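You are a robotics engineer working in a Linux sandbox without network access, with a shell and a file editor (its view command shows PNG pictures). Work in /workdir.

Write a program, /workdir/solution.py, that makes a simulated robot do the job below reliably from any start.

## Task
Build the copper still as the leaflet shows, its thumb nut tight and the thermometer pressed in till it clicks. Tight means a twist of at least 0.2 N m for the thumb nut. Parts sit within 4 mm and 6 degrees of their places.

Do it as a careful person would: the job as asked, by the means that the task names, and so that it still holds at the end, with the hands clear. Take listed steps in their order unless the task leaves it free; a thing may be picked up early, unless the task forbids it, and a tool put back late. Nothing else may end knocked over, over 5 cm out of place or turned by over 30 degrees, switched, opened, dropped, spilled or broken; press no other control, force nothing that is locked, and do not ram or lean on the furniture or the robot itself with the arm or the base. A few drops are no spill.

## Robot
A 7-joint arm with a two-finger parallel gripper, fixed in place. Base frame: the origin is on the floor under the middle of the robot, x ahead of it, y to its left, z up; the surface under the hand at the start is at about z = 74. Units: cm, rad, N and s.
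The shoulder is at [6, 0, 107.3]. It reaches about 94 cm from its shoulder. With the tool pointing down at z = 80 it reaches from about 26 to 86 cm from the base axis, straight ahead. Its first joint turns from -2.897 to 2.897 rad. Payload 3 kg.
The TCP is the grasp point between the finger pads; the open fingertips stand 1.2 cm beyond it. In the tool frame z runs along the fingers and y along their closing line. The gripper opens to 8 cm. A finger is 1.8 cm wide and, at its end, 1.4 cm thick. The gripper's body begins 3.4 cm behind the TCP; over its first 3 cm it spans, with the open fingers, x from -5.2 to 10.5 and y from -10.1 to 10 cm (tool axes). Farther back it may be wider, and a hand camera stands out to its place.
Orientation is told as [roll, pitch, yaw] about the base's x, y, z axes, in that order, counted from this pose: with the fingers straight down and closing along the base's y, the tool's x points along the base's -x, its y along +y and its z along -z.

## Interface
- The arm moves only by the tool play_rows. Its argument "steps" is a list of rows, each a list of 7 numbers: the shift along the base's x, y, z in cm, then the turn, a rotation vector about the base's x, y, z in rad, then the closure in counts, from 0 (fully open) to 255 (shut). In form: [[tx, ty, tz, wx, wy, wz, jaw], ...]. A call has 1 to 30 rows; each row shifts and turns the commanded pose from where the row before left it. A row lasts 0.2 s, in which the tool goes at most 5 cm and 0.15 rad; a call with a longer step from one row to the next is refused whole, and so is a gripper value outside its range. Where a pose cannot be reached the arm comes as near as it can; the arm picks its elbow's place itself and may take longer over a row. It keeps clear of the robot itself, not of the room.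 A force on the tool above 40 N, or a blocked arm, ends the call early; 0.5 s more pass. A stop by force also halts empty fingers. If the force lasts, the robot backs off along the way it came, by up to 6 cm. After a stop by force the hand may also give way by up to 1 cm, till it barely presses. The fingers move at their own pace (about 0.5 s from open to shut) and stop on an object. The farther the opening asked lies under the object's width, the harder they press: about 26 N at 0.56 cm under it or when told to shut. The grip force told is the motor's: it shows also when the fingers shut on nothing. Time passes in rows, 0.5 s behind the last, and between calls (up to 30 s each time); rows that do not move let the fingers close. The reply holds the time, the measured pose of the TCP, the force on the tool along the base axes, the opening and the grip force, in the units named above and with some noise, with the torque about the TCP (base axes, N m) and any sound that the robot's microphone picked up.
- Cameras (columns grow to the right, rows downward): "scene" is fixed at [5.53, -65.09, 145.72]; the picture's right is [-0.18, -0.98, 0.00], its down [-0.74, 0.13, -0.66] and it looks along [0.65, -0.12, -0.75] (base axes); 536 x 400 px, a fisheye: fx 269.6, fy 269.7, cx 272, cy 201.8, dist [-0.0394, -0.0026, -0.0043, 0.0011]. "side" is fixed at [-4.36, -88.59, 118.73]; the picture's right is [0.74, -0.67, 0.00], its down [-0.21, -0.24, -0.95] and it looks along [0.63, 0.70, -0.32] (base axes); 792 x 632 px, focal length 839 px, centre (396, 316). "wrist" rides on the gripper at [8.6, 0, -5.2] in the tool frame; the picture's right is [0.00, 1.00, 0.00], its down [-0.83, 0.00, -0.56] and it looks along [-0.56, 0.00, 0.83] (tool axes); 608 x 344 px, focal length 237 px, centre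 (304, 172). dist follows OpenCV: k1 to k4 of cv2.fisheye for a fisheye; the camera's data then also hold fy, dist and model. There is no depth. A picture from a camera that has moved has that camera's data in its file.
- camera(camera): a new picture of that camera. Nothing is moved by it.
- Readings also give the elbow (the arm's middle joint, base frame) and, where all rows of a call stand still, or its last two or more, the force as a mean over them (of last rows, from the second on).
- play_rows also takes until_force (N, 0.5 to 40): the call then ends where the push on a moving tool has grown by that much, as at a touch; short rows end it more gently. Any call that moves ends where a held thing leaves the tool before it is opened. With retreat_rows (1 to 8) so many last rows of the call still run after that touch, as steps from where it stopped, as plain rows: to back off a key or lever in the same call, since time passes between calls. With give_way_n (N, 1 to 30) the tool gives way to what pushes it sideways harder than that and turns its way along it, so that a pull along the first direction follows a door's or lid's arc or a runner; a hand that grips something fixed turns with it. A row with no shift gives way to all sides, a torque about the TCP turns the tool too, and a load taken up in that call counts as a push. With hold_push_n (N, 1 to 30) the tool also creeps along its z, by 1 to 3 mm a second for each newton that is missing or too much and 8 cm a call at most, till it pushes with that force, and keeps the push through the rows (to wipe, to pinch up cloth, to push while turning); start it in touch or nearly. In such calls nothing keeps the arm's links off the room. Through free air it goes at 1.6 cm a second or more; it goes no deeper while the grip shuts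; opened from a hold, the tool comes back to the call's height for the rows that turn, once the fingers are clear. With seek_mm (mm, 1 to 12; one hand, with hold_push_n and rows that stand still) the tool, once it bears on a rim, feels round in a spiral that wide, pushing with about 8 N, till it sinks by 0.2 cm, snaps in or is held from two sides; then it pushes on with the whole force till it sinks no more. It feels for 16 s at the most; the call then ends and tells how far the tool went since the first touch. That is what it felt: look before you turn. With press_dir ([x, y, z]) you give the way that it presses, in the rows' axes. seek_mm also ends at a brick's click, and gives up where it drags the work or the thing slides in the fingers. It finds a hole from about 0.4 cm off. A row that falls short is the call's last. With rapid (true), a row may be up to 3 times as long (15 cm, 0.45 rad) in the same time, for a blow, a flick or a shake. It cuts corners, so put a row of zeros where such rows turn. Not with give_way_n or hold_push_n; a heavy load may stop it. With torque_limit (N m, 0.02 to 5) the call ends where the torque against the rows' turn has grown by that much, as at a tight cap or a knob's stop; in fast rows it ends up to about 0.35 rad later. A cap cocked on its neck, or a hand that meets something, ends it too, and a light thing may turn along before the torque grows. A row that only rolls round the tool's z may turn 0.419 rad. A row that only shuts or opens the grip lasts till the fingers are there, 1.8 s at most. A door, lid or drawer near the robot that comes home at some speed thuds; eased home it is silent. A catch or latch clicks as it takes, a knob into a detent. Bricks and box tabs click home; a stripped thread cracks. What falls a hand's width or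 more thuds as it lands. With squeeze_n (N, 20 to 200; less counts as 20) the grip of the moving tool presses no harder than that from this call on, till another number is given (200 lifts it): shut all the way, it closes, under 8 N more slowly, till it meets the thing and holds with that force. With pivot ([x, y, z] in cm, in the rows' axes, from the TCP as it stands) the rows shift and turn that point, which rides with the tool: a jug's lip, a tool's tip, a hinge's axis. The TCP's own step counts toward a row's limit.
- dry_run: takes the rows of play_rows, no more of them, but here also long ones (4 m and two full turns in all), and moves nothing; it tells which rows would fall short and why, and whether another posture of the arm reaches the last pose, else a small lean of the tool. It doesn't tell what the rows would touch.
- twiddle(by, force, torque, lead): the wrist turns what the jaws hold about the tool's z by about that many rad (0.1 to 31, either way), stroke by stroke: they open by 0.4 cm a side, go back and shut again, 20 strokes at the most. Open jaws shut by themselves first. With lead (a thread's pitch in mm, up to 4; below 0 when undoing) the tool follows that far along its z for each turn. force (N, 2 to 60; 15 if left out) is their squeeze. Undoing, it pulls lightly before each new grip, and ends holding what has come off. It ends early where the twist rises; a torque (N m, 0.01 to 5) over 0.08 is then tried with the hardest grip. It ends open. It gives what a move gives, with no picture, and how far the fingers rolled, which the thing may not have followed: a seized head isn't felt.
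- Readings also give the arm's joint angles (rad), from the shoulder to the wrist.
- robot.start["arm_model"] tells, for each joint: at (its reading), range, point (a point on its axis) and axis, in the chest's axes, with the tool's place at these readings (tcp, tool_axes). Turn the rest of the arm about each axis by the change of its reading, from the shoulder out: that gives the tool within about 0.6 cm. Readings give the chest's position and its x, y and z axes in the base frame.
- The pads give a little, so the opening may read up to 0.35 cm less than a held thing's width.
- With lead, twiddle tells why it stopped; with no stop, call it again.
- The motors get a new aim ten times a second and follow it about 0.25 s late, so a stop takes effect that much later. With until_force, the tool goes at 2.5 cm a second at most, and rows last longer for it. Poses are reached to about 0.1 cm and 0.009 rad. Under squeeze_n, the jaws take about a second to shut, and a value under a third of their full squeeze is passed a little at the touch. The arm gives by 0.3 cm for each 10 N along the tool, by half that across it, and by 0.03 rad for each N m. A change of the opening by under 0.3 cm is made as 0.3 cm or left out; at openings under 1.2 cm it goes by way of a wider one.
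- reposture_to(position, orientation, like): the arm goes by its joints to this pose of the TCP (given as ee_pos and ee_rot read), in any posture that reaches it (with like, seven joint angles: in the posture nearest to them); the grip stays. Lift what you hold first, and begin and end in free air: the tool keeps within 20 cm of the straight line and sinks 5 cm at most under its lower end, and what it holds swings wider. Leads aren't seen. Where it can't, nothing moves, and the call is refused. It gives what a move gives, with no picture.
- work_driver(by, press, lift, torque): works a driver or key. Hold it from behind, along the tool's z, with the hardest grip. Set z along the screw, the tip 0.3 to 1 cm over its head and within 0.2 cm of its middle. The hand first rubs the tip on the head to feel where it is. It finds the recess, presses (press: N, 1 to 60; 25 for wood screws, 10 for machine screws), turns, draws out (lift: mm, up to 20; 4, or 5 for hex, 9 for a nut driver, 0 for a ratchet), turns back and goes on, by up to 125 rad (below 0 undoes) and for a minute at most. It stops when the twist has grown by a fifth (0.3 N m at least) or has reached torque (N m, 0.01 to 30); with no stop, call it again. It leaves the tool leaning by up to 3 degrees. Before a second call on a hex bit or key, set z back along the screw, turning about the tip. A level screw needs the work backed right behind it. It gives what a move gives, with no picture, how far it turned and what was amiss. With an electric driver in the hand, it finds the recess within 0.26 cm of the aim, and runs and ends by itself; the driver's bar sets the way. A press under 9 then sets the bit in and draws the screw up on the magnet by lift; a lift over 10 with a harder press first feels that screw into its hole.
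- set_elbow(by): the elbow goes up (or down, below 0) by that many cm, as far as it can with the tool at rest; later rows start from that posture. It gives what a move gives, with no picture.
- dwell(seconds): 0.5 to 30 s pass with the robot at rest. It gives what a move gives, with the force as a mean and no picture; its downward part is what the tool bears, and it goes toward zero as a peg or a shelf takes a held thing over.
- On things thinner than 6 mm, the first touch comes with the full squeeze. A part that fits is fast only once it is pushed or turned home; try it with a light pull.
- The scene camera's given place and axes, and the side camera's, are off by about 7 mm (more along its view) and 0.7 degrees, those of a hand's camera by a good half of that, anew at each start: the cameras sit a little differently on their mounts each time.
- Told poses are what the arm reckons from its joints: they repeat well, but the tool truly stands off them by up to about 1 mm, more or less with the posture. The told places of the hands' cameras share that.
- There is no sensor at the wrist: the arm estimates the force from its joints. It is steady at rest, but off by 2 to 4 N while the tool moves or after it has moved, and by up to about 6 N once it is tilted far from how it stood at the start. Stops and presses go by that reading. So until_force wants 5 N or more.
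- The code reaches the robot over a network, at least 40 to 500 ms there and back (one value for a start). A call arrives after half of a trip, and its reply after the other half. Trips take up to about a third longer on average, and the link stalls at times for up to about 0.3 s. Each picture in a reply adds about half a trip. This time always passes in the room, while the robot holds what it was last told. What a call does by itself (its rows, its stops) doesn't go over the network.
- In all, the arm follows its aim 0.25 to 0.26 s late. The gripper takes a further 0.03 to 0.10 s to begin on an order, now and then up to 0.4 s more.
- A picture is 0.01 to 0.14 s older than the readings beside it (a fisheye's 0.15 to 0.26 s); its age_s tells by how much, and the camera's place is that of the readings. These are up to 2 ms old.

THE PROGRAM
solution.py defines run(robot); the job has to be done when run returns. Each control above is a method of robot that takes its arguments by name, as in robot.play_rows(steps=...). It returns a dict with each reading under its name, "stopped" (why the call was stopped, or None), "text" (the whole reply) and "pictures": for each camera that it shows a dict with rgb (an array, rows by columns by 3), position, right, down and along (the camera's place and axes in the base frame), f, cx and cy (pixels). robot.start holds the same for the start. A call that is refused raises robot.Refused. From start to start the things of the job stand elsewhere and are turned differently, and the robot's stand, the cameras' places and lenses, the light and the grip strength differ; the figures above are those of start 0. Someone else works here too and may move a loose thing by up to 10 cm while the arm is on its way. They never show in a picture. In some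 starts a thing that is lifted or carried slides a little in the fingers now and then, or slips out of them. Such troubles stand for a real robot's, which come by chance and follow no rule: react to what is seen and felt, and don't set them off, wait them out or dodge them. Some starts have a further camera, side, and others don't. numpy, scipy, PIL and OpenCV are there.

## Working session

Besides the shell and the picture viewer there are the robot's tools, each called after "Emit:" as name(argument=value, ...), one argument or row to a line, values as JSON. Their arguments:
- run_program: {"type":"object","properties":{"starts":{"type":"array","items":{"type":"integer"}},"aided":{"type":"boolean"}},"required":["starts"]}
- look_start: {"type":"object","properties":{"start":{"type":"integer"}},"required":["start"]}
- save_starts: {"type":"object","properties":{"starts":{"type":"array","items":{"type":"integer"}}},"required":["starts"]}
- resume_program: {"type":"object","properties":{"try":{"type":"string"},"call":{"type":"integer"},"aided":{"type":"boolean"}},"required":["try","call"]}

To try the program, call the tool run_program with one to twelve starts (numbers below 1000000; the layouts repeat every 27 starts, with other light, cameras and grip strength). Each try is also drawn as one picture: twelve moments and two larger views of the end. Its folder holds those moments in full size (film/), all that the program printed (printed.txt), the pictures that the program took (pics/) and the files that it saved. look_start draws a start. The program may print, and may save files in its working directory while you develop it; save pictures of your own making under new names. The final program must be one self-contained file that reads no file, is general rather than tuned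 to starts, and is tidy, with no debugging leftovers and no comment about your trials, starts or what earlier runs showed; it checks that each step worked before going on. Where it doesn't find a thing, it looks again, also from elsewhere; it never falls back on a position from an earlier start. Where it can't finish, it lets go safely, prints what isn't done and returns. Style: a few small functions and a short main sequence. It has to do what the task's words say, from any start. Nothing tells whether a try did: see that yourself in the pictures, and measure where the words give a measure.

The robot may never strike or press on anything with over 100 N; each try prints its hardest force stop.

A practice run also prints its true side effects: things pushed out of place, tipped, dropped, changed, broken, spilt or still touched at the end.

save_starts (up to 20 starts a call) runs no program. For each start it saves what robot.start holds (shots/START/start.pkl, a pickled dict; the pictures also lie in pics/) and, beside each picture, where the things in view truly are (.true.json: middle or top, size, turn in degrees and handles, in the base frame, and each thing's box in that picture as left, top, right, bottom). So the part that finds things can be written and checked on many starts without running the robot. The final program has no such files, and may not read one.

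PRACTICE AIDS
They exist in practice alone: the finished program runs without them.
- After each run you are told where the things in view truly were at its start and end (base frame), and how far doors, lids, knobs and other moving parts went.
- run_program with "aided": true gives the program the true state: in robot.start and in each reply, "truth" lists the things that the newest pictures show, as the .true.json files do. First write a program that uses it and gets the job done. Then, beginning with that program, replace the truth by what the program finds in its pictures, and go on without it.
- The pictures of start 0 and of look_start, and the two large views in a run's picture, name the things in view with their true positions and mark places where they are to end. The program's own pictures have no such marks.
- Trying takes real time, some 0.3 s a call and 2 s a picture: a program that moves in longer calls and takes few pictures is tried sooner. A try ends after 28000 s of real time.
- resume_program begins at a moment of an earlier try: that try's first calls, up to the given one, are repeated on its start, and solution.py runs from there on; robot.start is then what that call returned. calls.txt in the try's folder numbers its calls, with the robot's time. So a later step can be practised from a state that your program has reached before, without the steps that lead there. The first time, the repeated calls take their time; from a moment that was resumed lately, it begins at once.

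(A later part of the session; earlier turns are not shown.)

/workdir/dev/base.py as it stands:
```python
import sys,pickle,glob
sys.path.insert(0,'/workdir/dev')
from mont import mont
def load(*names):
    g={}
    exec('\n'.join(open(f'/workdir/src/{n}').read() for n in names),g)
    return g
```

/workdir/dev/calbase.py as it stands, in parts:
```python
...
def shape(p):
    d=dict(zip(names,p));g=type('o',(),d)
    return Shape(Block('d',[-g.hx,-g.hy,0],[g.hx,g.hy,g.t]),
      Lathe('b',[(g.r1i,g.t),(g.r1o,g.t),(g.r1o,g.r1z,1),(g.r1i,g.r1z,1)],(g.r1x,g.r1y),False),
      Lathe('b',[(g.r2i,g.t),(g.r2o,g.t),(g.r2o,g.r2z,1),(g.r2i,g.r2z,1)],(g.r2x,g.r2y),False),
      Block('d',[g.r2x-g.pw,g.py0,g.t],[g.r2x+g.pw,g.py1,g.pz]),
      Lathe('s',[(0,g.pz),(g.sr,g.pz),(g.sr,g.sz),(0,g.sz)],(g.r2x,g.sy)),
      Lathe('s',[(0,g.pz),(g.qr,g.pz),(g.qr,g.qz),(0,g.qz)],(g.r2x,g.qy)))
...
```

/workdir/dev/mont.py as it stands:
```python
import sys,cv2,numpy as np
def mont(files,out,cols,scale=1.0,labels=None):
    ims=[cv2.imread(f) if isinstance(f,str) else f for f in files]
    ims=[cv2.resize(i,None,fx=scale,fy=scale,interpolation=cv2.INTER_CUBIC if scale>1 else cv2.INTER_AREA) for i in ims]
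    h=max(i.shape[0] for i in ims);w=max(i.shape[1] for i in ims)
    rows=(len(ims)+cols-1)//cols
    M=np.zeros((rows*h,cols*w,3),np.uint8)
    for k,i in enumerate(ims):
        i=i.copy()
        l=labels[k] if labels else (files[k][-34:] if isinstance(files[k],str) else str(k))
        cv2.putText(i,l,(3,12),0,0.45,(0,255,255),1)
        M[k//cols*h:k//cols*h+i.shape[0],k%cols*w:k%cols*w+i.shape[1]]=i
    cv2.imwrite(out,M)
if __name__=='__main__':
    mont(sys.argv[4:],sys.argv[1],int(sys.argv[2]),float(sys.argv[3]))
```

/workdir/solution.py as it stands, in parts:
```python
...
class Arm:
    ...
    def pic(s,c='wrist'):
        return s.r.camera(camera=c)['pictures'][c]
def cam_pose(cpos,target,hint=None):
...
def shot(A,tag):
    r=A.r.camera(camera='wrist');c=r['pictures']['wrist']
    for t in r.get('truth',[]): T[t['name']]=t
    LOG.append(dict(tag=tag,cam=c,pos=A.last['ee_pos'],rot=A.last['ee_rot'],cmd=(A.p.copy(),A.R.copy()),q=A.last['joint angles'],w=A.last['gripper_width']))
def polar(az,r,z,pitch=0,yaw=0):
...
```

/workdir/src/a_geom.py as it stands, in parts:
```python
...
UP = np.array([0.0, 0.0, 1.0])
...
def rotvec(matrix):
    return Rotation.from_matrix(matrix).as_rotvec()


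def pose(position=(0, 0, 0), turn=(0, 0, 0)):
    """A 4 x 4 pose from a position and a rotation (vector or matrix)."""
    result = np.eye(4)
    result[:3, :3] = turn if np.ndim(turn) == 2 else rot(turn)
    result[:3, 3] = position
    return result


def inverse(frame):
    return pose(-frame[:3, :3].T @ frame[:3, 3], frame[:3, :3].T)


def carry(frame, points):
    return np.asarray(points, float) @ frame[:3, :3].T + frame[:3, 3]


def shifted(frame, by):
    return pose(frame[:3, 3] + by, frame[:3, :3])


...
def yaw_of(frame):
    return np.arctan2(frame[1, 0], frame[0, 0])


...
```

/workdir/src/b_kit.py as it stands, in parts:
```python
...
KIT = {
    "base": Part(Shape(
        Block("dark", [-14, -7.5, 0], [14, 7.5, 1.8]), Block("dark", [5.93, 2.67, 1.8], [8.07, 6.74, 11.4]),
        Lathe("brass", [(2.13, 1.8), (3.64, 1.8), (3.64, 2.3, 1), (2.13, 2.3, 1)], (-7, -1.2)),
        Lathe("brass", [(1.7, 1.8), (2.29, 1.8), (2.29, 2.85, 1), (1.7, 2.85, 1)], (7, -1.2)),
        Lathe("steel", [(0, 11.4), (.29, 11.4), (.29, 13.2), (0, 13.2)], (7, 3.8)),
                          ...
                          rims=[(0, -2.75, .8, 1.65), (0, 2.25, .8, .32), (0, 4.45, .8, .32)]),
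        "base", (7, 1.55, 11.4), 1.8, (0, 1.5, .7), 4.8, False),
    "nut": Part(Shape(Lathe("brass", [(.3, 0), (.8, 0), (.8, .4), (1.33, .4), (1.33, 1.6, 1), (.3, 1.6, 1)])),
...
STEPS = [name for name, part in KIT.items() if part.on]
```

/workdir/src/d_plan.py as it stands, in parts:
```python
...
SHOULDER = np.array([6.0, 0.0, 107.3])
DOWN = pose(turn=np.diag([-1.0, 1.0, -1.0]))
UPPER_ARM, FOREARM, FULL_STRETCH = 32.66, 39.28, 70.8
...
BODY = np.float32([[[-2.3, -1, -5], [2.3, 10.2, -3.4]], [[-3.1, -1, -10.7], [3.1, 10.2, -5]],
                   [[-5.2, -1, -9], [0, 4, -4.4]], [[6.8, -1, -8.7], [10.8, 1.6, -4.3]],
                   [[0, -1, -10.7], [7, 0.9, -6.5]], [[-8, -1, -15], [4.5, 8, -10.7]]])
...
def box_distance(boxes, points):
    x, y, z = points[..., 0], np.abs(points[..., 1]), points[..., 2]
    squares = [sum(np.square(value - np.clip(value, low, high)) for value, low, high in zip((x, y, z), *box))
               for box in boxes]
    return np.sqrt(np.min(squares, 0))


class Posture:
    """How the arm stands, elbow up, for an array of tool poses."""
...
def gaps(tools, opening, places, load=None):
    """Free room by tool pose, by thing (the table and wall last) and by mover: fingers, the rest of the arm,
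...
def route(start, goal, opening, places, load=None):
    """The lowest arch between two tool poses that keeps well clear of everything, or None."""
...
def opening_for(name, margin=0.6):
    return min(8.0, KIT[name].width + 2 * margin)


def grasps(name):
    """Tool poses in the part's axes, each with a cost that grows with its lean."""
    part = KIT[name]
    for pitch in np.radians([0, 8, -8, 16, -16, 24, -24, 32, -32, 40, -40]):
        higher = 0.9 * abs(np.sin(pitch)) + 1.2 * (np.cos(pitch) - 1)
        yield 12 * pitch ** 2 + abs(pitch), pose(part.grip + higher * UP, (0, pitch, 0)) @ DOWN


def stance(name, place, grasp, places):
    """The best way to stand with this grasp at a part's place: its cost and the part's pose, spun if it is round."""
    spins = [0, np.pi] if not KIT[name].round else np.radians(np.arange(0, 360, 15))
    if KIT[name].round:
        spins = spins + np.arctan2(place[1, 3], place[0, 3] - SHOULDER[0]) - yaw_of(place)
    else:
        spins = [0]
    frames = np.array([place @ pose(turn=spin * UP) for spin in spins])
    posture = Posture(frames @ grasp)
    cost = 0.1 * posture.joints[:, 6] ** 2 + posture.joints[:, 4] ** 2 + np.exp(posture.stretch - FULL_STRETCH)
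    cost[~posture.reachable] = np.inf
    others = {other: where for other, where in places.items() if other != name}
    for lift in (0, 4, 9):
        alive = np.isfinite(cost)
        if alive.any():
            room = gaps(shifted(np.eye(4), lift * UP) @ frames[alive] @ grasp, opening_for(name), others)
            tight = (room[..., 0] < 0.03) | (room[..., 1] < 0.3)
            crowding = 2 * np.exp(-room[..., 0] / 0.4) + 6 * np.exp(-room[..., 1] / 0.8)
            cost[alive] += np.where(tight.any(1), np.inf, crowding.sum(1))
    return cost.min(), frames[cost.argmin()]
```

```bash
cd /workdir; python - <<'EOF'
s=open('src/d_plan.py').read()
i=s.index('def grasps(name)')
s=s[:i]+'''def grasps(name):
    """Tool poses in the part's axes, each behind a cost that grows with its lean; the cheapest first."""
    part, found = KIT[name], []
    pitches = np.radians([0, 8, -8, 16, -16, 24, -24, 32, -32, 40, -40])
    rolls = pitches if name == "neck" else [0]
    shifts = {"bracket": [(0, y, 0) for y in (0, 1.5, 3)], "neck": [(x, 0, 0) for x in (0, -2.5, 2.5)]}
    turns = {"bracket": [np.pi / 2, -np.pi / 2], "neck": [0, np.pi]}
    for pitch, roll, shift, turn in product(pitches, rolls, shifts.get(name, [(0, 0, 0)]), turns.get(name, [0])):
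        higher = 0.9 * abs(np.sin(pitch)) + 1.2 * (np.cos(pitch) - 1)
        grasp = pose(np.add(part.grip, shift) + higher * UP, turn * UP) @ pose(turn=(roll, 0, 0))
        grasp = grasp @ pose(turn=(0, pitch, 0)) @ DOWN
        if box_distance(BODY, carry(inverse(grasp), part.shape.cloud)).min() > 0.5:
            lean = np.hypot(pitch, roll)
            found.append((12 * lean ** 2 + lean + 0.2 * np.linalg.norm(shift), grasp))
    return sorted(found, key=lambda entry: entry[0])


def stance(name, place, grasp, places):
    """The best way to stand at a part's place with this grasp: its cost and the part's pose, spun if it is round."""
    spins = np.radians(np.arange(0, 360, 15)) + np.arctan2(place[1, 3], place[0, 3] - SHOULDER[0]) - yaw_of(place)
    frames = np.array([place @ pose(turn=spin * UP) for spin in (spins if KIT[name].round else [0])])
    posture = Posture(frames @ grasp)
    cost = 0.1 * posture.joints[:, 6] ** 2 + posture.joints[:, 4] ** 2 + np.exp(posture.stretch - FULL_STRETCH)
    cost[~posture.reachable] = np.inf
    others = without(places, name)
    for lift in (0, 4, 9):
        alive = np.isfinite(cost)
        if alive.any():
            room = gaps(pose(lift * UP) @ frames[alive] @ grasp, opening_for(name), others)
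            tight = (room[..., 0] < 0.03) | (room[..., 1] < 0.3)
            crowding = 2 * np.exp(-room[..., 0] / 0.4) + 6 * np.exp(-room[..., 1] / 0.8) - 0.04
            cost[alive] += np.where(tight.any(1), np.inf, crowding.sum(1))
    return cost.min(), frames[cost.argmin()]


def without(places, *names):
    return {name: place for name, place in places.items() if name not in names}


def plan(name, goal, places):
    """The cheapest way to take a part to a goal: cost, grasp, and the part's spun poses at both ends."""
    best = (np.inf, None, None, None)
    for cost, grasp in grasps(name):
        if cost >= best[0]:
            break
        there, start = stance(name, places[name], grasp, places)
        if cost + there < best[0]:
            here, end = stance(name, goal, grasp, places)
            if cost + there + here < best[0]:
                best = (cost + there + here, grasp, start, end)
    return best


def seat_of(name, places):
    return places[KIT[name].on] @ pose(KIT[name].seat)
'''
open('src/d_plan.py','w').write(s)
s=open('src/b_kit.py').read()
s=s.replace("(0, 1.5, .7), 4.8","(0, 0, .7), 4.8")
open('src/b_kit.py','w').write(s)
s=open('src/d_plan.py').read()
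s=s.replace('''{"bracket": [np.pi / 2, -np.pi / 2]''','''{"bracket": [np.pi / 2, -np.pi / 2]''')
open('src/d_plan.py','w').write(s)
EOF
cat > src/e_arm.py <<'EOF'


# ------------------------------------------------------------------ the arm

class Trouble(Exception):
    """A step went wrong; it may be tried again after a new look."""


class Arm:
    def __init__(self, robot):
        self.robot, self.jaw = robot, 0
        self.note(robot.start)

    def note(self, reply):
        self.reply, self.width = reply, reply["gripper_width"]
        self.tool = pose(reply["ee_pos"], Rotation.from_euler("xyz", reply["ee_rot"]).as_matrix()) @ DOWN
        return reply

    def play(self, steps, **options):
        """Plays shifts and turns; False if something stopped them."""
        for first in range(0, len(steps), 30):
            rows = [[*map(float, step), self.jaw] for step in steps[first:first + 30]]
            if self.note(self.robot.play_rows(steps=rows, **options))["stopped"]:
                return False
        return True

    def follow(self, path, stride=3.5, swing=0.14, **options):
        """Goes through the tool poses in rows of at most a stride (cm) and a swing (rad)."""
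        steps = []
        for a, b in zip([self.tool, *path], path):
            step = np.r_[b[:3, 3] - a[:3, 3], rotvec(b[:3, :3] @ a[:3, :3].T)]
            count = int(max(np.linalg.norm(step[:3]) / stride, np.linalg.norm(step[3:]) / swing)) + 1
            steps += [step / count] * count
        return self.play(steps, **options)

    def move(self, goal, stride=3.5, **options):
        return self.follow([goal], stride, **options)

    def miss(self, goal):
        """How far the tool is from a pose, a turn counting as on a lever of 10 cm."""
        return (np.linalg.norm(goal[:3, 3] - self.tool[:3, 3])
                + 10 * np.linalg.norm(rotvec(goal[:3, :3] @ self.tool[:3, :3].T)))

    def settle(self, goal):
        """Goes to a pose near by and takes out what is left of the error."""
        for _ in range(3):
            if self.miss(goal) > 0.05:
                self.move(goal, 1.0, swing=0.05)

    def open(self, opening):
        self.jaw = int(np.clip(round(255 * (1 - opening / 8)), 0, 255))
        self.play([np.zeros(6)])

    def repose(self, goal):
        """Goes to a pose by the joints, into the posture with the elbow up."""
        turn = Rotation.from_matrix((goal @ DOWN)[:3, :3]).as_euler("xyz")
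        self.note(self.robot.reposture_to(position=goal[:3, 3].tolist(), orientation=turn.tolist(),
                                          like=Posture(goal[None]).joints[0].tolist()))
EOF
cat > dev/truth.py <<'EOF'
NAMES={'still base':'base','parts board':'board','spirit burner':'burner','stove ring':'stove','boiler pot':'pot','seal ring':'seal','herb column':'column','lavender basket':'basket','onion head':'head','receiver bottle':'bottle','cooler bracket':'bracket','thumb nut':'nut','cooler jacket':'jacket','cooling coil':'coil','swan neck':'neck','thermometer':'thermometer'}
def tpose(t):
    return pose([*t['centre'][:2],t['foot_top_z'][0]],[0,0,np.radians(t['yaw'])])
def tplaces(T):
    P={NAMES[t['name']]:tpose(t) for t in T if t['name'] in NAMES}
    if 'base' in P: P['leaflet']=P['base']@pose([-42.5,27,0.3],[np.radians(60),0,0])
    return P
EOF
cat > dev/t_plan.py <<'EOF'
from base import *
import time
globals().update(load('a_geom.py','b_kit.py','d_plan.py','../dev/truth.py'))
np.set_printoptions(precision=2,suppress=True,linewidth=200)
A=pickle.load(open('dev/allT.pkl','rb'))
def layout(s):
    T={}
    for k in A:
        if k%27==s: T.update(A[k])
    import os
    if os.path.exists(f'runs/006_start{s}/log.pkl'): T.update(pickle.load(open(f'runs/006_start{s}/log.pkl','rb'))[1])
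    P=tplaces(T.values())
    if 'board' not in P: P['board']=shifted(P['bracket']@pose([-6.5,2.4,0]),-2*UP)
    return P
if __name__=='__main__':
  print({n:len(p.shape.cloud) for n,p in KIT.items()})
  for s in map(int,sys.argv[1:]):
    P=layout(s)
    if 'base' not in P: print(s,'no base');continue
    out=[];t=time.time()
    for n in STEPS:
        g=seat_of(n,P);c,G,a,b=plan(n,g,P)
        out.append(f'{n[:4]} {c:.1f}'+('' if G is None or abs(G[2,2])>.999 else f'/{np.degrees(np.arccos(-G[2,2])):.0f}'))
        P[n]=g
    print(s,' '.join(out),round(time.time()-t,1))
EOF
export OMP_NUM_THREADS=1 OPENBLAS_NUM_THREADS=1; python dev/t_plan.py $(seq 0 26)
```

```text
{'base': 3837, 'board': 2149, 'leaflet': 1295, 'burner': 254, 'stove': 911, 'pot': 1658, 'seal': 282, 'column': 839, 'basket': 368, 'head': 737, 'bottle': 400, 'bracket': 536, 'nut': 135, 'jacket': 1470, 'coil': 807, 'neck': 513, 'thermometer': 168}
0 burn 1.7 stov 0.4 pot 0.1 seal 1.2 colu 0.1 bask 1.6/8 head 0.1 bott 3.3/16 brac 7.9 nut 2.3 jack 0.1 coil 7.3/40 neck 9.1/25 ther 0.8 3.9
1 burn 1.9/8 stov inf pot 0.1 seal 1.1 colu 0.1 bask 2.1 head 5.0/32 bott 5.2 brac 7.3 nut 4.6/16 jack 0.1 coil 0.5 neck inf ther 0.8 3.6
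2 burn 1.8 stov 0.4 pot 0.1 seal 1.4 colu 0.1 bask 1.3 head 0.1 bott 3.1/16 brac 14.2/8 nut inf jack 0.1 coil 0.1 neck 1.4/8 ther 0.8 3.1
3 burn 1.2 stov 0.5 pot 0.1 seal 1.1 colu 0.1 bask 1.3 head 0.1 bott 2.7/16 brac inf nut 2.2 jack 0.1 coil 0.1 neck 2.2 ther 0.8 3.0
4 burn 1.2 stov 0.4 pot 0.1 seal 1.3 colu 0.3 bask 1.7/8 head 0.1 bott 3.5/16 brac 5.0/8 nut 2.3 jack 0.1 coil 0.1 neck 1.7/8 ther 0.7 2.9
5 burn 1.2 stov 0.5 pot 0.1 seal 1.3 colu 0.1 bask 1.3 head 0.8 bott 2.2/16 brac inf nut 2.2/8 jack 0.2 coil 0.1 neck inf ther 1.1/8 3.0
6 burn 1.2 stov 0.4 pot 0.1 seal 1.4 colu 0.1 bask 1.3 head 0.1 bott 4.0/16 brac 8.6 nut 3.8/8 jack 0.1 coil 0.1 neck 1.6 ther 0.8 3.2
7 burn 1.6 stov 0.6 pot 0.1 seal 1.1 colu 0.1 bask 4.6/24 head 0.1 bott 2.5/16 brac 7.7 nut 1.8 jack 5.5/32 coil 0.1 neck 0.5 ther 0.8 2.5
8 burn 1.2 stov 0.4 pot 0.1 seal 1.1 colu 0.1 bask 1.7 head 0.4 bott 2.5/16 brac 7.8/8 nut 3.1/8 jack 0.1 coil 0.1 neck 0.3 ther 1.1/8 2.6
9 burn 1.2 stov 0.4 pot 0.1 seal 2.8/16 colu 0.1 bask 1.3 head 0.1 bott 4.3/24 brac 3.4/16 nut 1.9 jack 0.1 coil 0.1 neck 0.3 ther 0.7 2.3
10 burn 4.2/16 stov 0.9 pot 0.3 seal 1.3 colu 0.1 bask 1.3 head 0.1 bott 3.5/16 brac 6.2/8 nut inf jack 0.3 coil 0.1 neck 0.7 ther 0.7 2.8
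11 burn 1.2 stov 0.4 pot 0.1 seal 1.2 colu 0.1 bask 3.5/16 head 0.1 bott 2.9/16 brac 3.9/16 nut 1.9 jack 0.1 coil 0.1 neck 1.2/11 ther 0.7 3.3
12 no base
13 burn 1.6 stov 0.4 pot 0.1 seal 1.9/8 colu 0.1 bask 1.3 head 0.1 bott 2.9/16 brac 3.4/16 nut 2.0 jack 0.1 coil 0.1 neck 0.6 ther 0.9 2.5
14 burn 1.2 stov 0.5 pot 0.1 seal 1.1 colu 0.1 bask 1.3 head 0.1 bott 2.7/16 brac 3.5/16 nut 3.2/8 jack 0.2 coil 0.2 neck 3.1/18 ther 0.7 4.3
15 burn 1.4 stov 0.5 pot 0.1 seal 1.1 colu 0.1 bask 1.3 head 0.1 bott 4.1/24 brac 7.4/8 nut 3.7/8 jack 0.2 coil 0.1 neck 0.6 ther 0.7 2.6
16 no base
17 burn 2.2 stov 0.4 pot 0.1 seal 1.8 colu 0.1 bask 1.3 head 0.1 bott 2.6/16 brac inf nut 1.9 jack 0.1 coil 0.3 neck inf ther 1.0 2.3
18 burn 16.2/40 stov 0.4 pot 0.3 seal 1.2 colu 3.0/24 bask 1.3 head 1.2/8 bott 3.9/24 brac inf nut 3.7/8 jack 0.2 coil 0.1 neck 0.8/8 ther 1.7/8 2.6
19 burn 1.2 stov 0.4 pot 0.1 seal 1.2 colu 0.1 bask 1.3 head 0.1 bott 2.7/16 brac 4.3/16 nut 2.1 jack 0.3 coil 0.1 neck 0.3 ther 1.1/8 2.3
20 burn 1.2 stov 0.4 pot 0.1 seal 1.3 colu 0.1 bask 1.3 head 2.0/16 bott 2.8/16 brac 7.7 nut 6.9/16 jack 0.1 coil 0.1 neck 0.3 ther 0.8 2.2
21 burn 1.3 stov 0.4 pot 0.1 seal 1.2 colu 0.1 bask 1.3 head 0.1 bott 3.1/16 brac 7.6/8 nut 6.8/16 jack 0.5/8 coil 0.2 neck 0.3 ther 0.8 2.4
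22 burn 1.6 stov 0.4 pot 1.2/8 seal 1.1 colu 0.2 bask 1.3 head 0.1 bott 3.0/16 brac 7.4 nut 3.3 jack 0.1 coil 0.1 neck inf ther 0.7 5.2
23 burn 1.2 stov 0.5 pot 0.1 seal 1.6 colu 0.1 bask 1.4 head 0.1 bott 3.3/16 brac 4.2/8 nut 3.1/8 jack 0.1 coil 0.1 neck 0.9 ther 0.7 3.6
24 no base
25 burn 2.5/8 stov 0.4 pot 0.1 seal 1.3 colu 0.1 bask 1.4 head 0.5/8 bott 3.1/16 brac 4.6/8 nut 2.0 jack 0.1 coil 0.1 neck 1.6/11 ther 0.7 3.9
26 burn 1.4 stov 0.4 pot 0.1 seal 1.3 colu 0.1 bask 1.3 head 0.1 bott 2.4/16 brac 3.9/16 nut 2.0 jack 0.1 coil 0.1 neck 2.1/8 ther 0.8 4.0
```

```bash
cd /workdir; cat > dev/x1.py <<'EOF'
import pickle
LOG=[];TR={}
np.set_printoptions(precision=2,suppress=True,linewidth=200)
def shot(A,tag,**kw):
    r=A.robot.camera(camera='wrist');T={NAMES.get(t['name'],t['name']):t for t in r.get('truth',[])};TR.update(T)
    LOG.append(dict(tag=tag,cam=r['pictures']['wrist'],tool=A.tool.copy(),w=A.width,truth=T,**kw))
    return T
def go(A,goal,P,load=None):
    path=route(A.tool,goal,A.width,P,load)
    if path is None: raise Trouble('no route')
    ok=A.follow(path[1:])
    if not ok or A.miss(goal)>0.5: print('  go',ok,A.miss(goal),A.reply['text'][-200:])
    A.settle(goal)
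def brief(t): return t and (t['centre'],t['foot_top_z'],t['yaw'],t['tilt'])
def pick(A,n,P):
    goal=seat_of(n,P)
    c,G,a,b=plan(n,goal,P)
    sh=KIT[n].shape
    A.open(opening_for(n))
    up=max(sh.bounds[1,2]+3-G[2,3],0)+1.2
    go(A,shifted(a@G,up*UP),P)
    T=shot(A,('above',n))
    if n in T and np.linalg.norm(tpose(T[n])[:3,3]-P[n][:3,3])>0.3:
        print('  moved',n,brief(T[n])); P[n]=tpose(T[n]); return pick(A,n,P)
    A.move(a@G,1.0);A.settle(a@G)
    A.open(0); A.play([np.zeros(6)])
    L=inverse(A.tool)@a
    print(n,'cost %.1f'%c,'w',A.width,A.reply['finger_force'],'q',np.array(A.reply['joint angles'])-Posture(A.tool[None]).joints[0])
    shot(A,('grasp',n),load=L)
    A.move(shifted(A.tool,4*UP),1.0)
    return L,b
def place(A,n,P,L,b,extra=0.6):
    seat=b@inverse(L);d=KIT[n].depth
    go(A,shifted(seat,(d+1.5)*UP),without(P,n),(n,L))
    T=shot(A,('hover',n),load=L)
    if n in T:
        e=tpose(T[n])[:3,3]-(A.tool@L)[:3,3]
        print('  hover err',e,T[n]['tilt'],A.width,A.reply['contact_force'])
    ok=A.move(shifted(seat,0.8*UP),0.5,until_force=7) and A.move(shifted(seat,-extra*UP),0.12,until_force=6)
    print('  stop',not ok,'dz',(A.tool@L)[:3,3]-b[:3,3],A.reply['contact_force'],A.reply['text'].split('joint angles')[0][-90:].replace('\n','|'))
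    return seat
def release(A,n,P,b):
    A.open(opening_for(n,0.45))
    A.move(shifted(A.tool,6*UP),1.5)
    T=shot(A,('after',n))
    print('  after',brief(T.get(n)),'model',b[:3,3])
    P[n]=b.copy()
    if n in T: P[n][2,3]=T[n]['foot_top_z'][0]
def run(robot):
    A=Arm(robot);P={k:np.array(v) for k,v in P0.items()}
    try:
        main(A,P)
    finally:
        pickle.dump((LOG,P),open('log.pkl','wb'))
EOF
cat > dev/mk.py <<'EOF'
import sys
sys.path.insert(0,'/workdir/dev')
def mk(files,extra=''):
    open('/workdir/solution.py','w').write(''.join(open('/workdir/'+f).read() for f in files)+'\n'+extra)
def mkx(s,main):
    import t_plan
    P=t_plan.layout(s)
    mk(['src/a_geom.py','src/b_kit.py','src/d_plan.py','src/e_arm.py','dev/truth.py','dev/x1.py'],'P0='+repr({k:v.round(4).tolist() for k,v in P.items()})+'\n'+main)
EOF
python - <<'EOF'
import sys; sys.path.insert(0,'dev')
from mk import *
mkx(13,'''
def main(A,P):
    print(A.reply['joint angles'])
    A.repose(shifted(A.tool,1*UP)); print(A.reply['joint angles'])
    for n in STEPS:
        L,b=pick(A,n,P)
        place(A,n,P,L,b)
        if n=='nut': return
        release(A,n,P,b)
''')
EOF
```

```text
(no output)
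```

Emit:
run_program(
  starts=[13],
  aided=true,
)

```text
start 13: the program ran to its end; ended at 304 s after 238 calls; force stops 1, the hardest at 45 N; side effects: st nut is still touched; picture: runs/007_start13/film.png
truly, at the start (base frame, cm): spirit burner middle [59.7, 23.3, 75.7], turned 130.0 degrees; stove ring middle [71.8, 7.2, 76.5], turned -75.0 degrees; boiler pot middle [63.0, 33.5, 77.7], turned -85.0 degrees; seal ring middle [35.8, 28.6, 74.7], turned 8.0 degrees; herb column middle [35.2, 19.4, 77.0], turned -169.0 degrees; lavender basket middle [50.5, 49.6, 77.1], turned -60.0 degrees; onion head middle [66.1, 47.0, 77.9], turned 121.0 degrees; receiver bottle middle [39.2, -13.6, 77.9], turned 107.0 degrees; cooler bracket middle [56.4, -30.3, 76.4], turned -98.0 degrees; cooler jacket middle [43.1, -34.7, 79.9], turned 176.0 degrees; cooling coil middle [42.4, -22.3, 80.6], turned -65.0 degrees; swan neck middle [79.9, -10.4, 76.7], turned 52.0 degrees; thumb nut middle [69.1, -41.7, 74.8], turned 166.0 degrees; thermometer middle [55.2, -22.0, 77.7], turned -98.0 degrees; still base middle [51.5, 5.0, 80.6], turned -90.0 degrees; parts board middle [59.7, -24.2, 75.7], turned -98.0 degrees
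truly, at the end (base frame, cm): spirit burner middle [50.4, 11.9, 77.5], turned 46.0 degrees; stove ring middle [50.3, 12.0, 78.3], turned -49.0 degrees; boiler pot middle [50.4, 11.9, 83.9], turned -101.0 degrees; seal ring middle [50.3, 11.9, 87.6], turned -24.0 degrees; herb column middle [50.3, 12.0, 90.1], turned -152.0 degrees; lavender basket middle [50.3, 12.0, 91.8], turned -92.0 degrees; onion head middle [50.3, 12.0, 95.8], turned 97.0 degrees; receiver bottle middle [50.2, -1.9, 79.7], turned -99.0 degrees; cooler bracket middle [53.0, -2.0, 85.6], turned -90.0 degrees; cooler jacket middle [43.1, -34.7, 79.9], turned 176.0 degrees; cooling coil middle [42.4, -22.3, 80.6], turned -65.0 degrees; swan neck middle [79.9, -10.4, 76.7], turned 52.0 degrees; thumb nut middle [55.3, -2.0, 87.5], turned 152.0 degrees; thermometer middle [55.2, -22.0, 77.7], turned -98.0 degrees; still base middle [51.5, 5.0, 80.6], turned -90.0 degrees; parts board middle [59.7, -24.2, 75.7], turned -98.0 degrees
, -0.1, -1.9]|torque: [-0.16, 0.02, 0.05]|gripper_width: 5.63|finger_force: 39.3|
  after ([50.3, 12.0, 83.9], [80.2, 87.7], -101.0, 0) model [50.3 12.  80.2]
seal cost 1.9 w 2.6 38.3 q [-0.22  0.01  0.18 -0.   -0.21  0.01  0.15]
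  hover err [ 0.09 -0.06  0.01] 0 2.6 [1.1, 0.4, 1.2]
  stop True dz [ 0.04 -0.05  0.37] [0.2, 2.5, 2.8] force: [0.2, 2.5, 2.8]|torque: [-0.36, -0.03, 0.12]|gripper_width: 2.6|finger_force: 38.1|
  after ([50.5, 11.9, 87.6], [86.9, 88.3], -25.0, 0) model [50.3 12.  86.8]
column cost 0.1 w 5.43 39.1 q [-0.21  0.    0.16 -0.   -0.2   0.01  0.14]
  hover err [-0.07 -0.03 -0.08] 0 5.35 [0.8, 0.9, 0.6]
  stop True dz [0.08 0.04 0.18] [-0.1, 0.6, 2.3] ce: [-0.1, 0.6, 2.3]|torque: [-0.15, -0.21, -0.05]|gripper_width: 5.35|finger_force: 35.3|
  after ([50.3, 12.0, 90.1], [87.1, 93.1], -152.0, 0) model [50.3 12.  87.3]
basket cost 1.3 w 1.26 38.3 q [-0.2   0.02  0.22 -0.01 -0.23  0.01  0.14]
  hover err [ 0.05 -0.01  0.01] 1 1.26 [1.1, 0.1, 0.0]
  stop True dz [0.  0.  0.2] [-0.3, 2.0, 1.1] rce: [-0.3, 2.0, 1.1]|torque: [-0.31, -0.11, 0.07]|gripper_width: 1.26|finger_force: 39.5|
  after ([50.3, 12.0, 91.8], [88.7, 94.9], -93.0, 0) model [50.3 12.  88.5]
head cost 0.1 w 2.16 38.8 q [-0.1   0.01  0.16 -0.   -0.17  0.01  0.07]
  hover err [ 0.04  0.02 -0.02] 0 2.16 [1.1, 1.9, 0.7]
  stop True dz [-0.02 -0.01 -0.25] [0.3, 2.5, 2.1] orce: [0.3, 2.5, 2.1]|torque: [-0.38, -0.07, 0.05]|gripper_width: 2.16|finger_force: 38.8|
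  after ([50.4, 12.0, 95.8], [91.9, 99.7], 97.0, 0) model [50.3 12.  92.2]
bottle cost 2.9 w 1.71 39.1 q [ 0.29  0.01 -0.31 -0.02 -0.16 -0.01  0.1 ]
  hover err [-0.12  0.01 -0.09] 1 1.71 [1.6, 1.2, 1.4]
  stop True dz [-0.01  0.07  0.  ] [0.5, -0.2, 3.7] orce: [0.5, -0.2, 3.7]|torque: [-0.21, 0.12, 0.03]|gripper_width: 1.71|finger_force: 39.2|
  after ([50.3, -1.9, 79.7], [75.8, 83.7], -99.0, 0) model [50.3 -2.  75.8]
bracket cost 3.3 w 4.73 38.4 q [ 2.59 -1.69 -2.49 -0.04 -0.6   0.16  0.34]
  hover err [ 0.   -0.    0.04] 0 4.73 [1.1, 0.7, -0.7]
  stop True dz [-0.01  0.03 -0.1 ] [-0.4, 0.3, 2.5] ce: [-0.4, 0.3, 2.5]|torque: [-0.21, -0.08, -0.03]|gripper_width: 4.73|finger_force: 39.5|
  after ([53.1, -2.0, 85.6], [84.9, 86.4], -90.0, 4) model [53.05 -2.   85.4 ]
nut cost 1.4 w 2.63 39.4 q [ 2.74 -2.32 -2.49 -0.04 -0.74  0.13  0.3 ]
  hover err [ 0.01 -0.05  0.05] 0 2.63 [1.2, 1.2, 0.4]
  stop True dz [0.01 0.01 0.48] [1.6, 0.6, 0.9] force: [1.6, 0.6, 0.9]|torque: [-0.18, 0.03, 0.06]|gripper_width: 2.63|finger_force: 39.0|
```

```bash
cd /workdir; head -20 runs/007_start13/printed.txt | cut -c1-260; grep -n -i "stop\|force" runs/007_start13/calls.txt | head -20 | cut -c1-220; tail -8 runs/007_start13/calls.txt | cut -c1-250
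```

```text
[0.175, -0.251, 0.005, 2.573, 0.002, 0.82, 0.178]
[0.173, -0.271, 0.005, 2.562, 0.002, 0.85, 0.178]
burner cost 1.6 w 3.84 39.2 q [-0.13  0.01  0.12 -0.   -0.16  0.01  0.11]
  hover err [ 0.06 -0.07  0.05] 0 3.84 [0.2, 0.4, -1.1]
  stop True dz [-0.02 -0.06 -0.02] [0.1, 0.7, 1.8] force: [0.1, 0.7, 1.8]|torque: [-0.2, -0.06, 0.01]|gripper_width: 3.84|finger_force: 39.1|
  after ([50.4, 11.9, 77.5], [75.8, 79.1], 47.0, 0) model [50.3 12.  75.8]
stove cost 0.4 w 0.84 38.8 q [ 0.04  0.   -0.05  0.    0.05  0.   -0.03]
  hover err [0.05 0.05 0.  ] 1 0.84 [0.7, 0.2, -0.3]
  stop True dz [ 0.   -0.02  0.02] [-0.1, -0.4, 3.0] rce: [-0.1, -0.4, 3.0]|torque: [-0.05, -0.11, 0.1]|gripper_width: 0.84|finger_force: 39.0|
  after ([50.4, 12.0, 78.3], [75.8, 80.8], -49.0, 0) model [50.3 12.  75.8]
pot cost 0.1 w 5.63 38.5 q [-0.08  0.    0.09 -0.   -0.09  0.    0.05]
  hover err [ 0.03  0.11 -0.06] 1 5.63 [-0.6, 2.5, -0.3]
  stop True dz [-0.   -0.   -0.01] [0.5, -0.1, -1.9] rce: [0.5, -0.1, -1.9]|torque: [-0.16, 0.02, 0.05]|gripper_width: 5.63|finger_force: 39.3|
  after ([50.3, 12.0, 83.9], [80.2, 87.7], -101.0, 0) model [50.3 12.  80.2]
seal cost 1.9 w 2.6 38.3 q [-0.22  0.01  0.18 -0.   -0.21  0.01  0.15]
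  hover err [ 0.09 -0.06  0.01] 0 2.6 [1.1, 0.4, 1.2]
  stop True dz [ 0.04 -0.05  0.37] [0.2, 2.5, 2.8] force: [0.2, 2.5, 2.8]|torque: [-0.36, -0.03, 0.12]|gripper_width: 2.6|finger_force: 38.1|
  after ([50.5, 11.9, 87.6], [86.9, 88.3], -25.0, 0) model [50.3 12.  86.8]
column cost 0.1 w 5.43 39.1 q [-0.21  0.    0.16 -0.   -0.2   0.01  0.14]
  hover err [-0.07 -0.03 -0.08] 0 5.35 [0.8, 0.9, 0.6]
231 292.7 s play_rows
232 298.0 s play_rows
233 298.9 s play_rows
234 299.8 s play_rows
235 300.8 s play_rows
236 300.9 s camera
237 302.5 s play_rows
238 304.0 s play_rows
```

View /workdir/runs/007_start13/film.png

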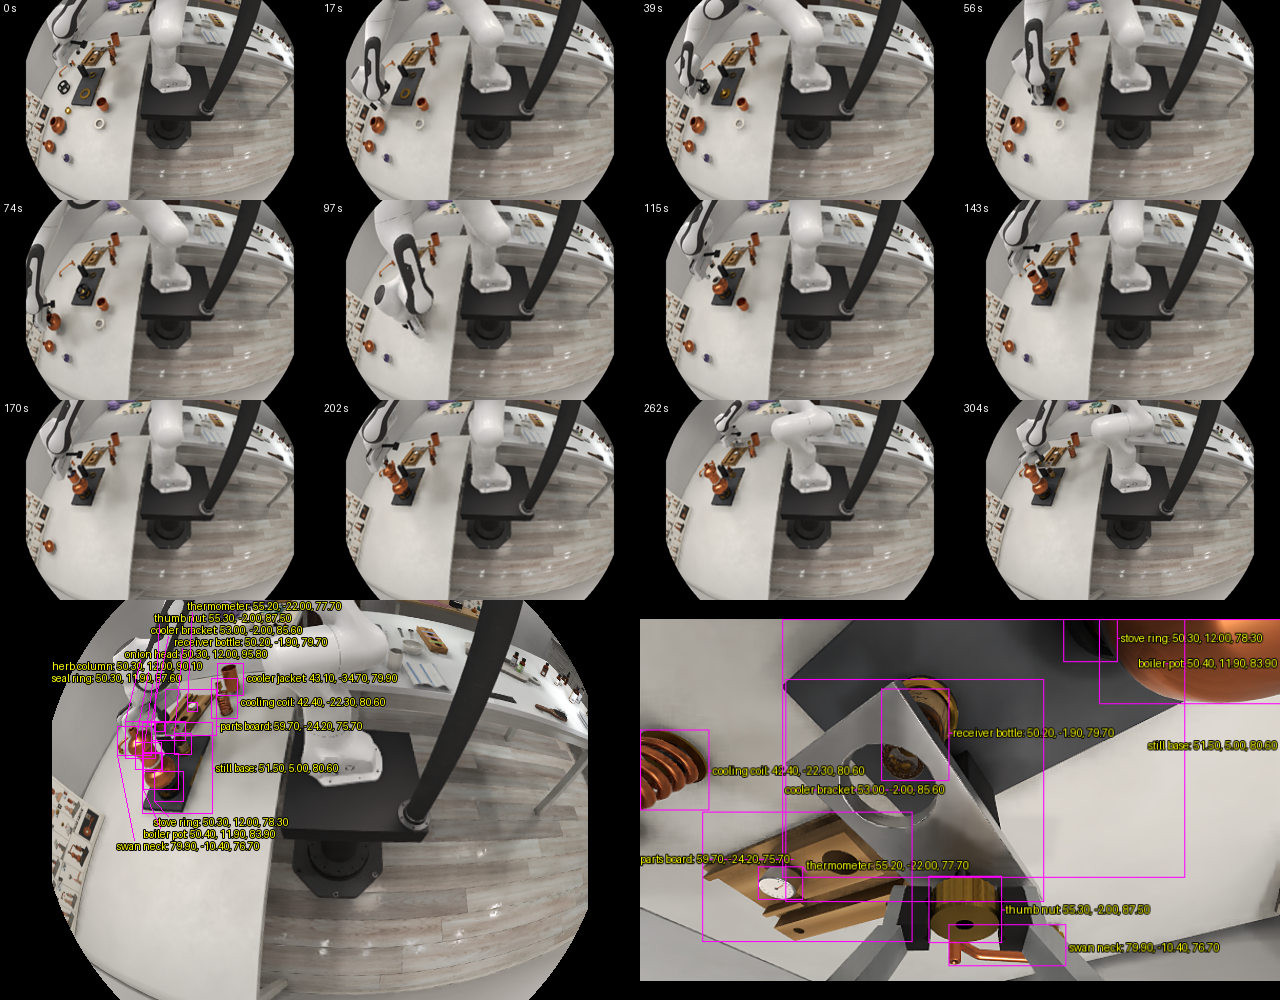

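```bash
cd /workdir; cat > dev/show.py <<'EOF'
from base import *
import cv2,numpy as np
L=pickle.load(open(sys.argv[1]+'/log.pkl','rb'))[0]
want=sys.argv[2].split(',');tags=sys.argv[3].split(',')
sel=[l for l in L if l['tag'][1] in want and l['tag'][0] in tags]
mont([np.ascontiguousarray(l['cam']['rgb'][::-1,::-1,::-1]) for l in sel],'dev/v/m.png',int(sys.argv[4]),float(sys.argv[5]),[' '.join(l['tag']) for l in sel])
EOF
python dev/show.py runs/007_start13 burner,stove,pot,seal,column above,grasp,hover,after 4 0.8
```

```text
(no output)
```

View /workdir/dev/v/m.png

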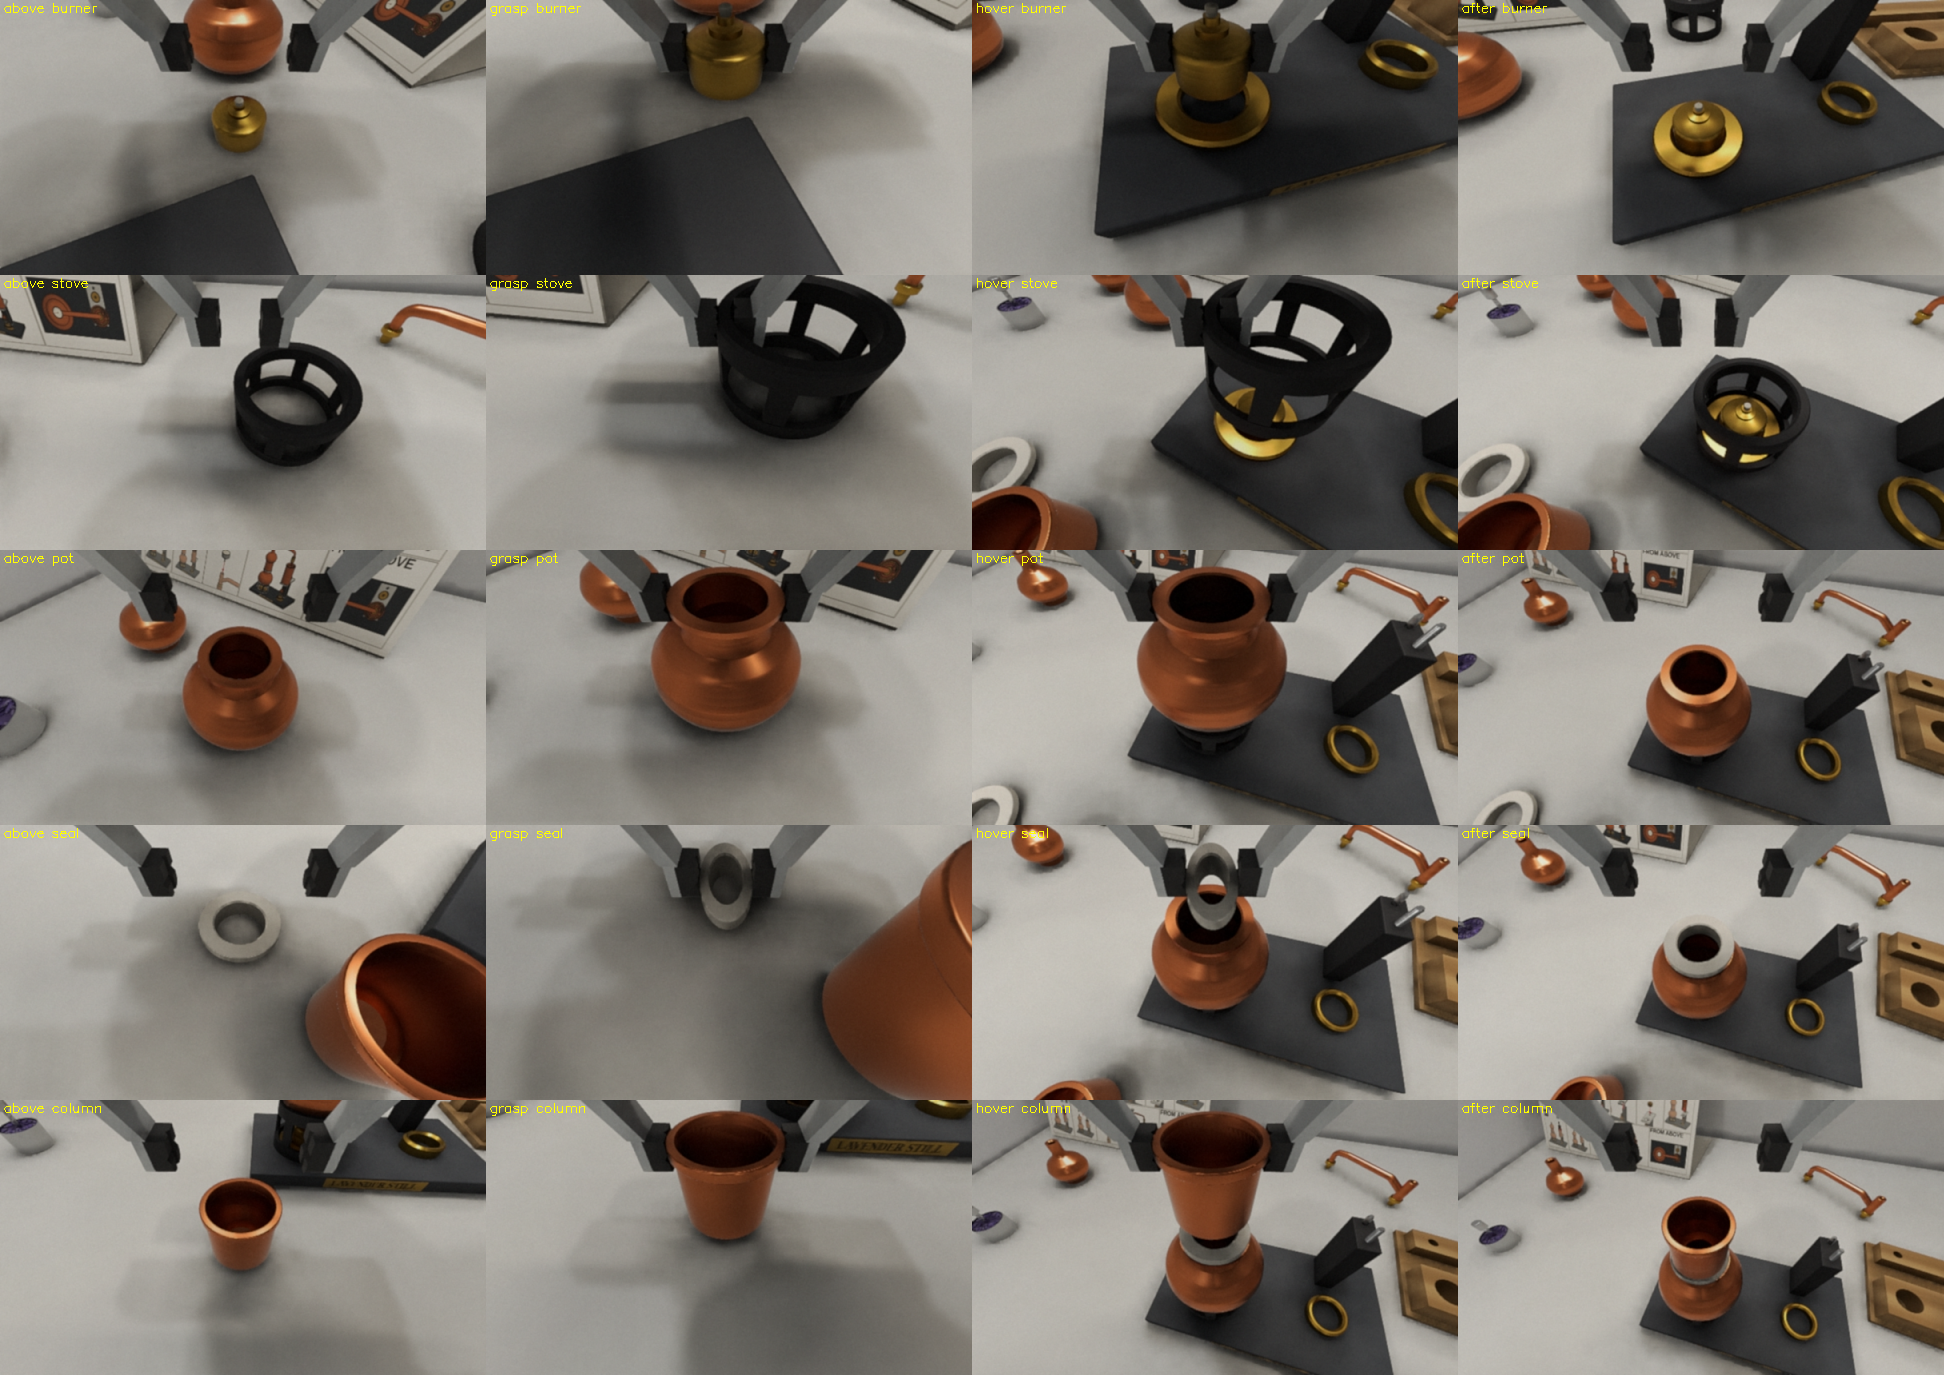

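```bash
cd /workdir; python dev/show.py runs/007_start13 basket,head,bottle,bracket,nut above,grasp,hover,after 4 0.8
```

```text
(no output)
```

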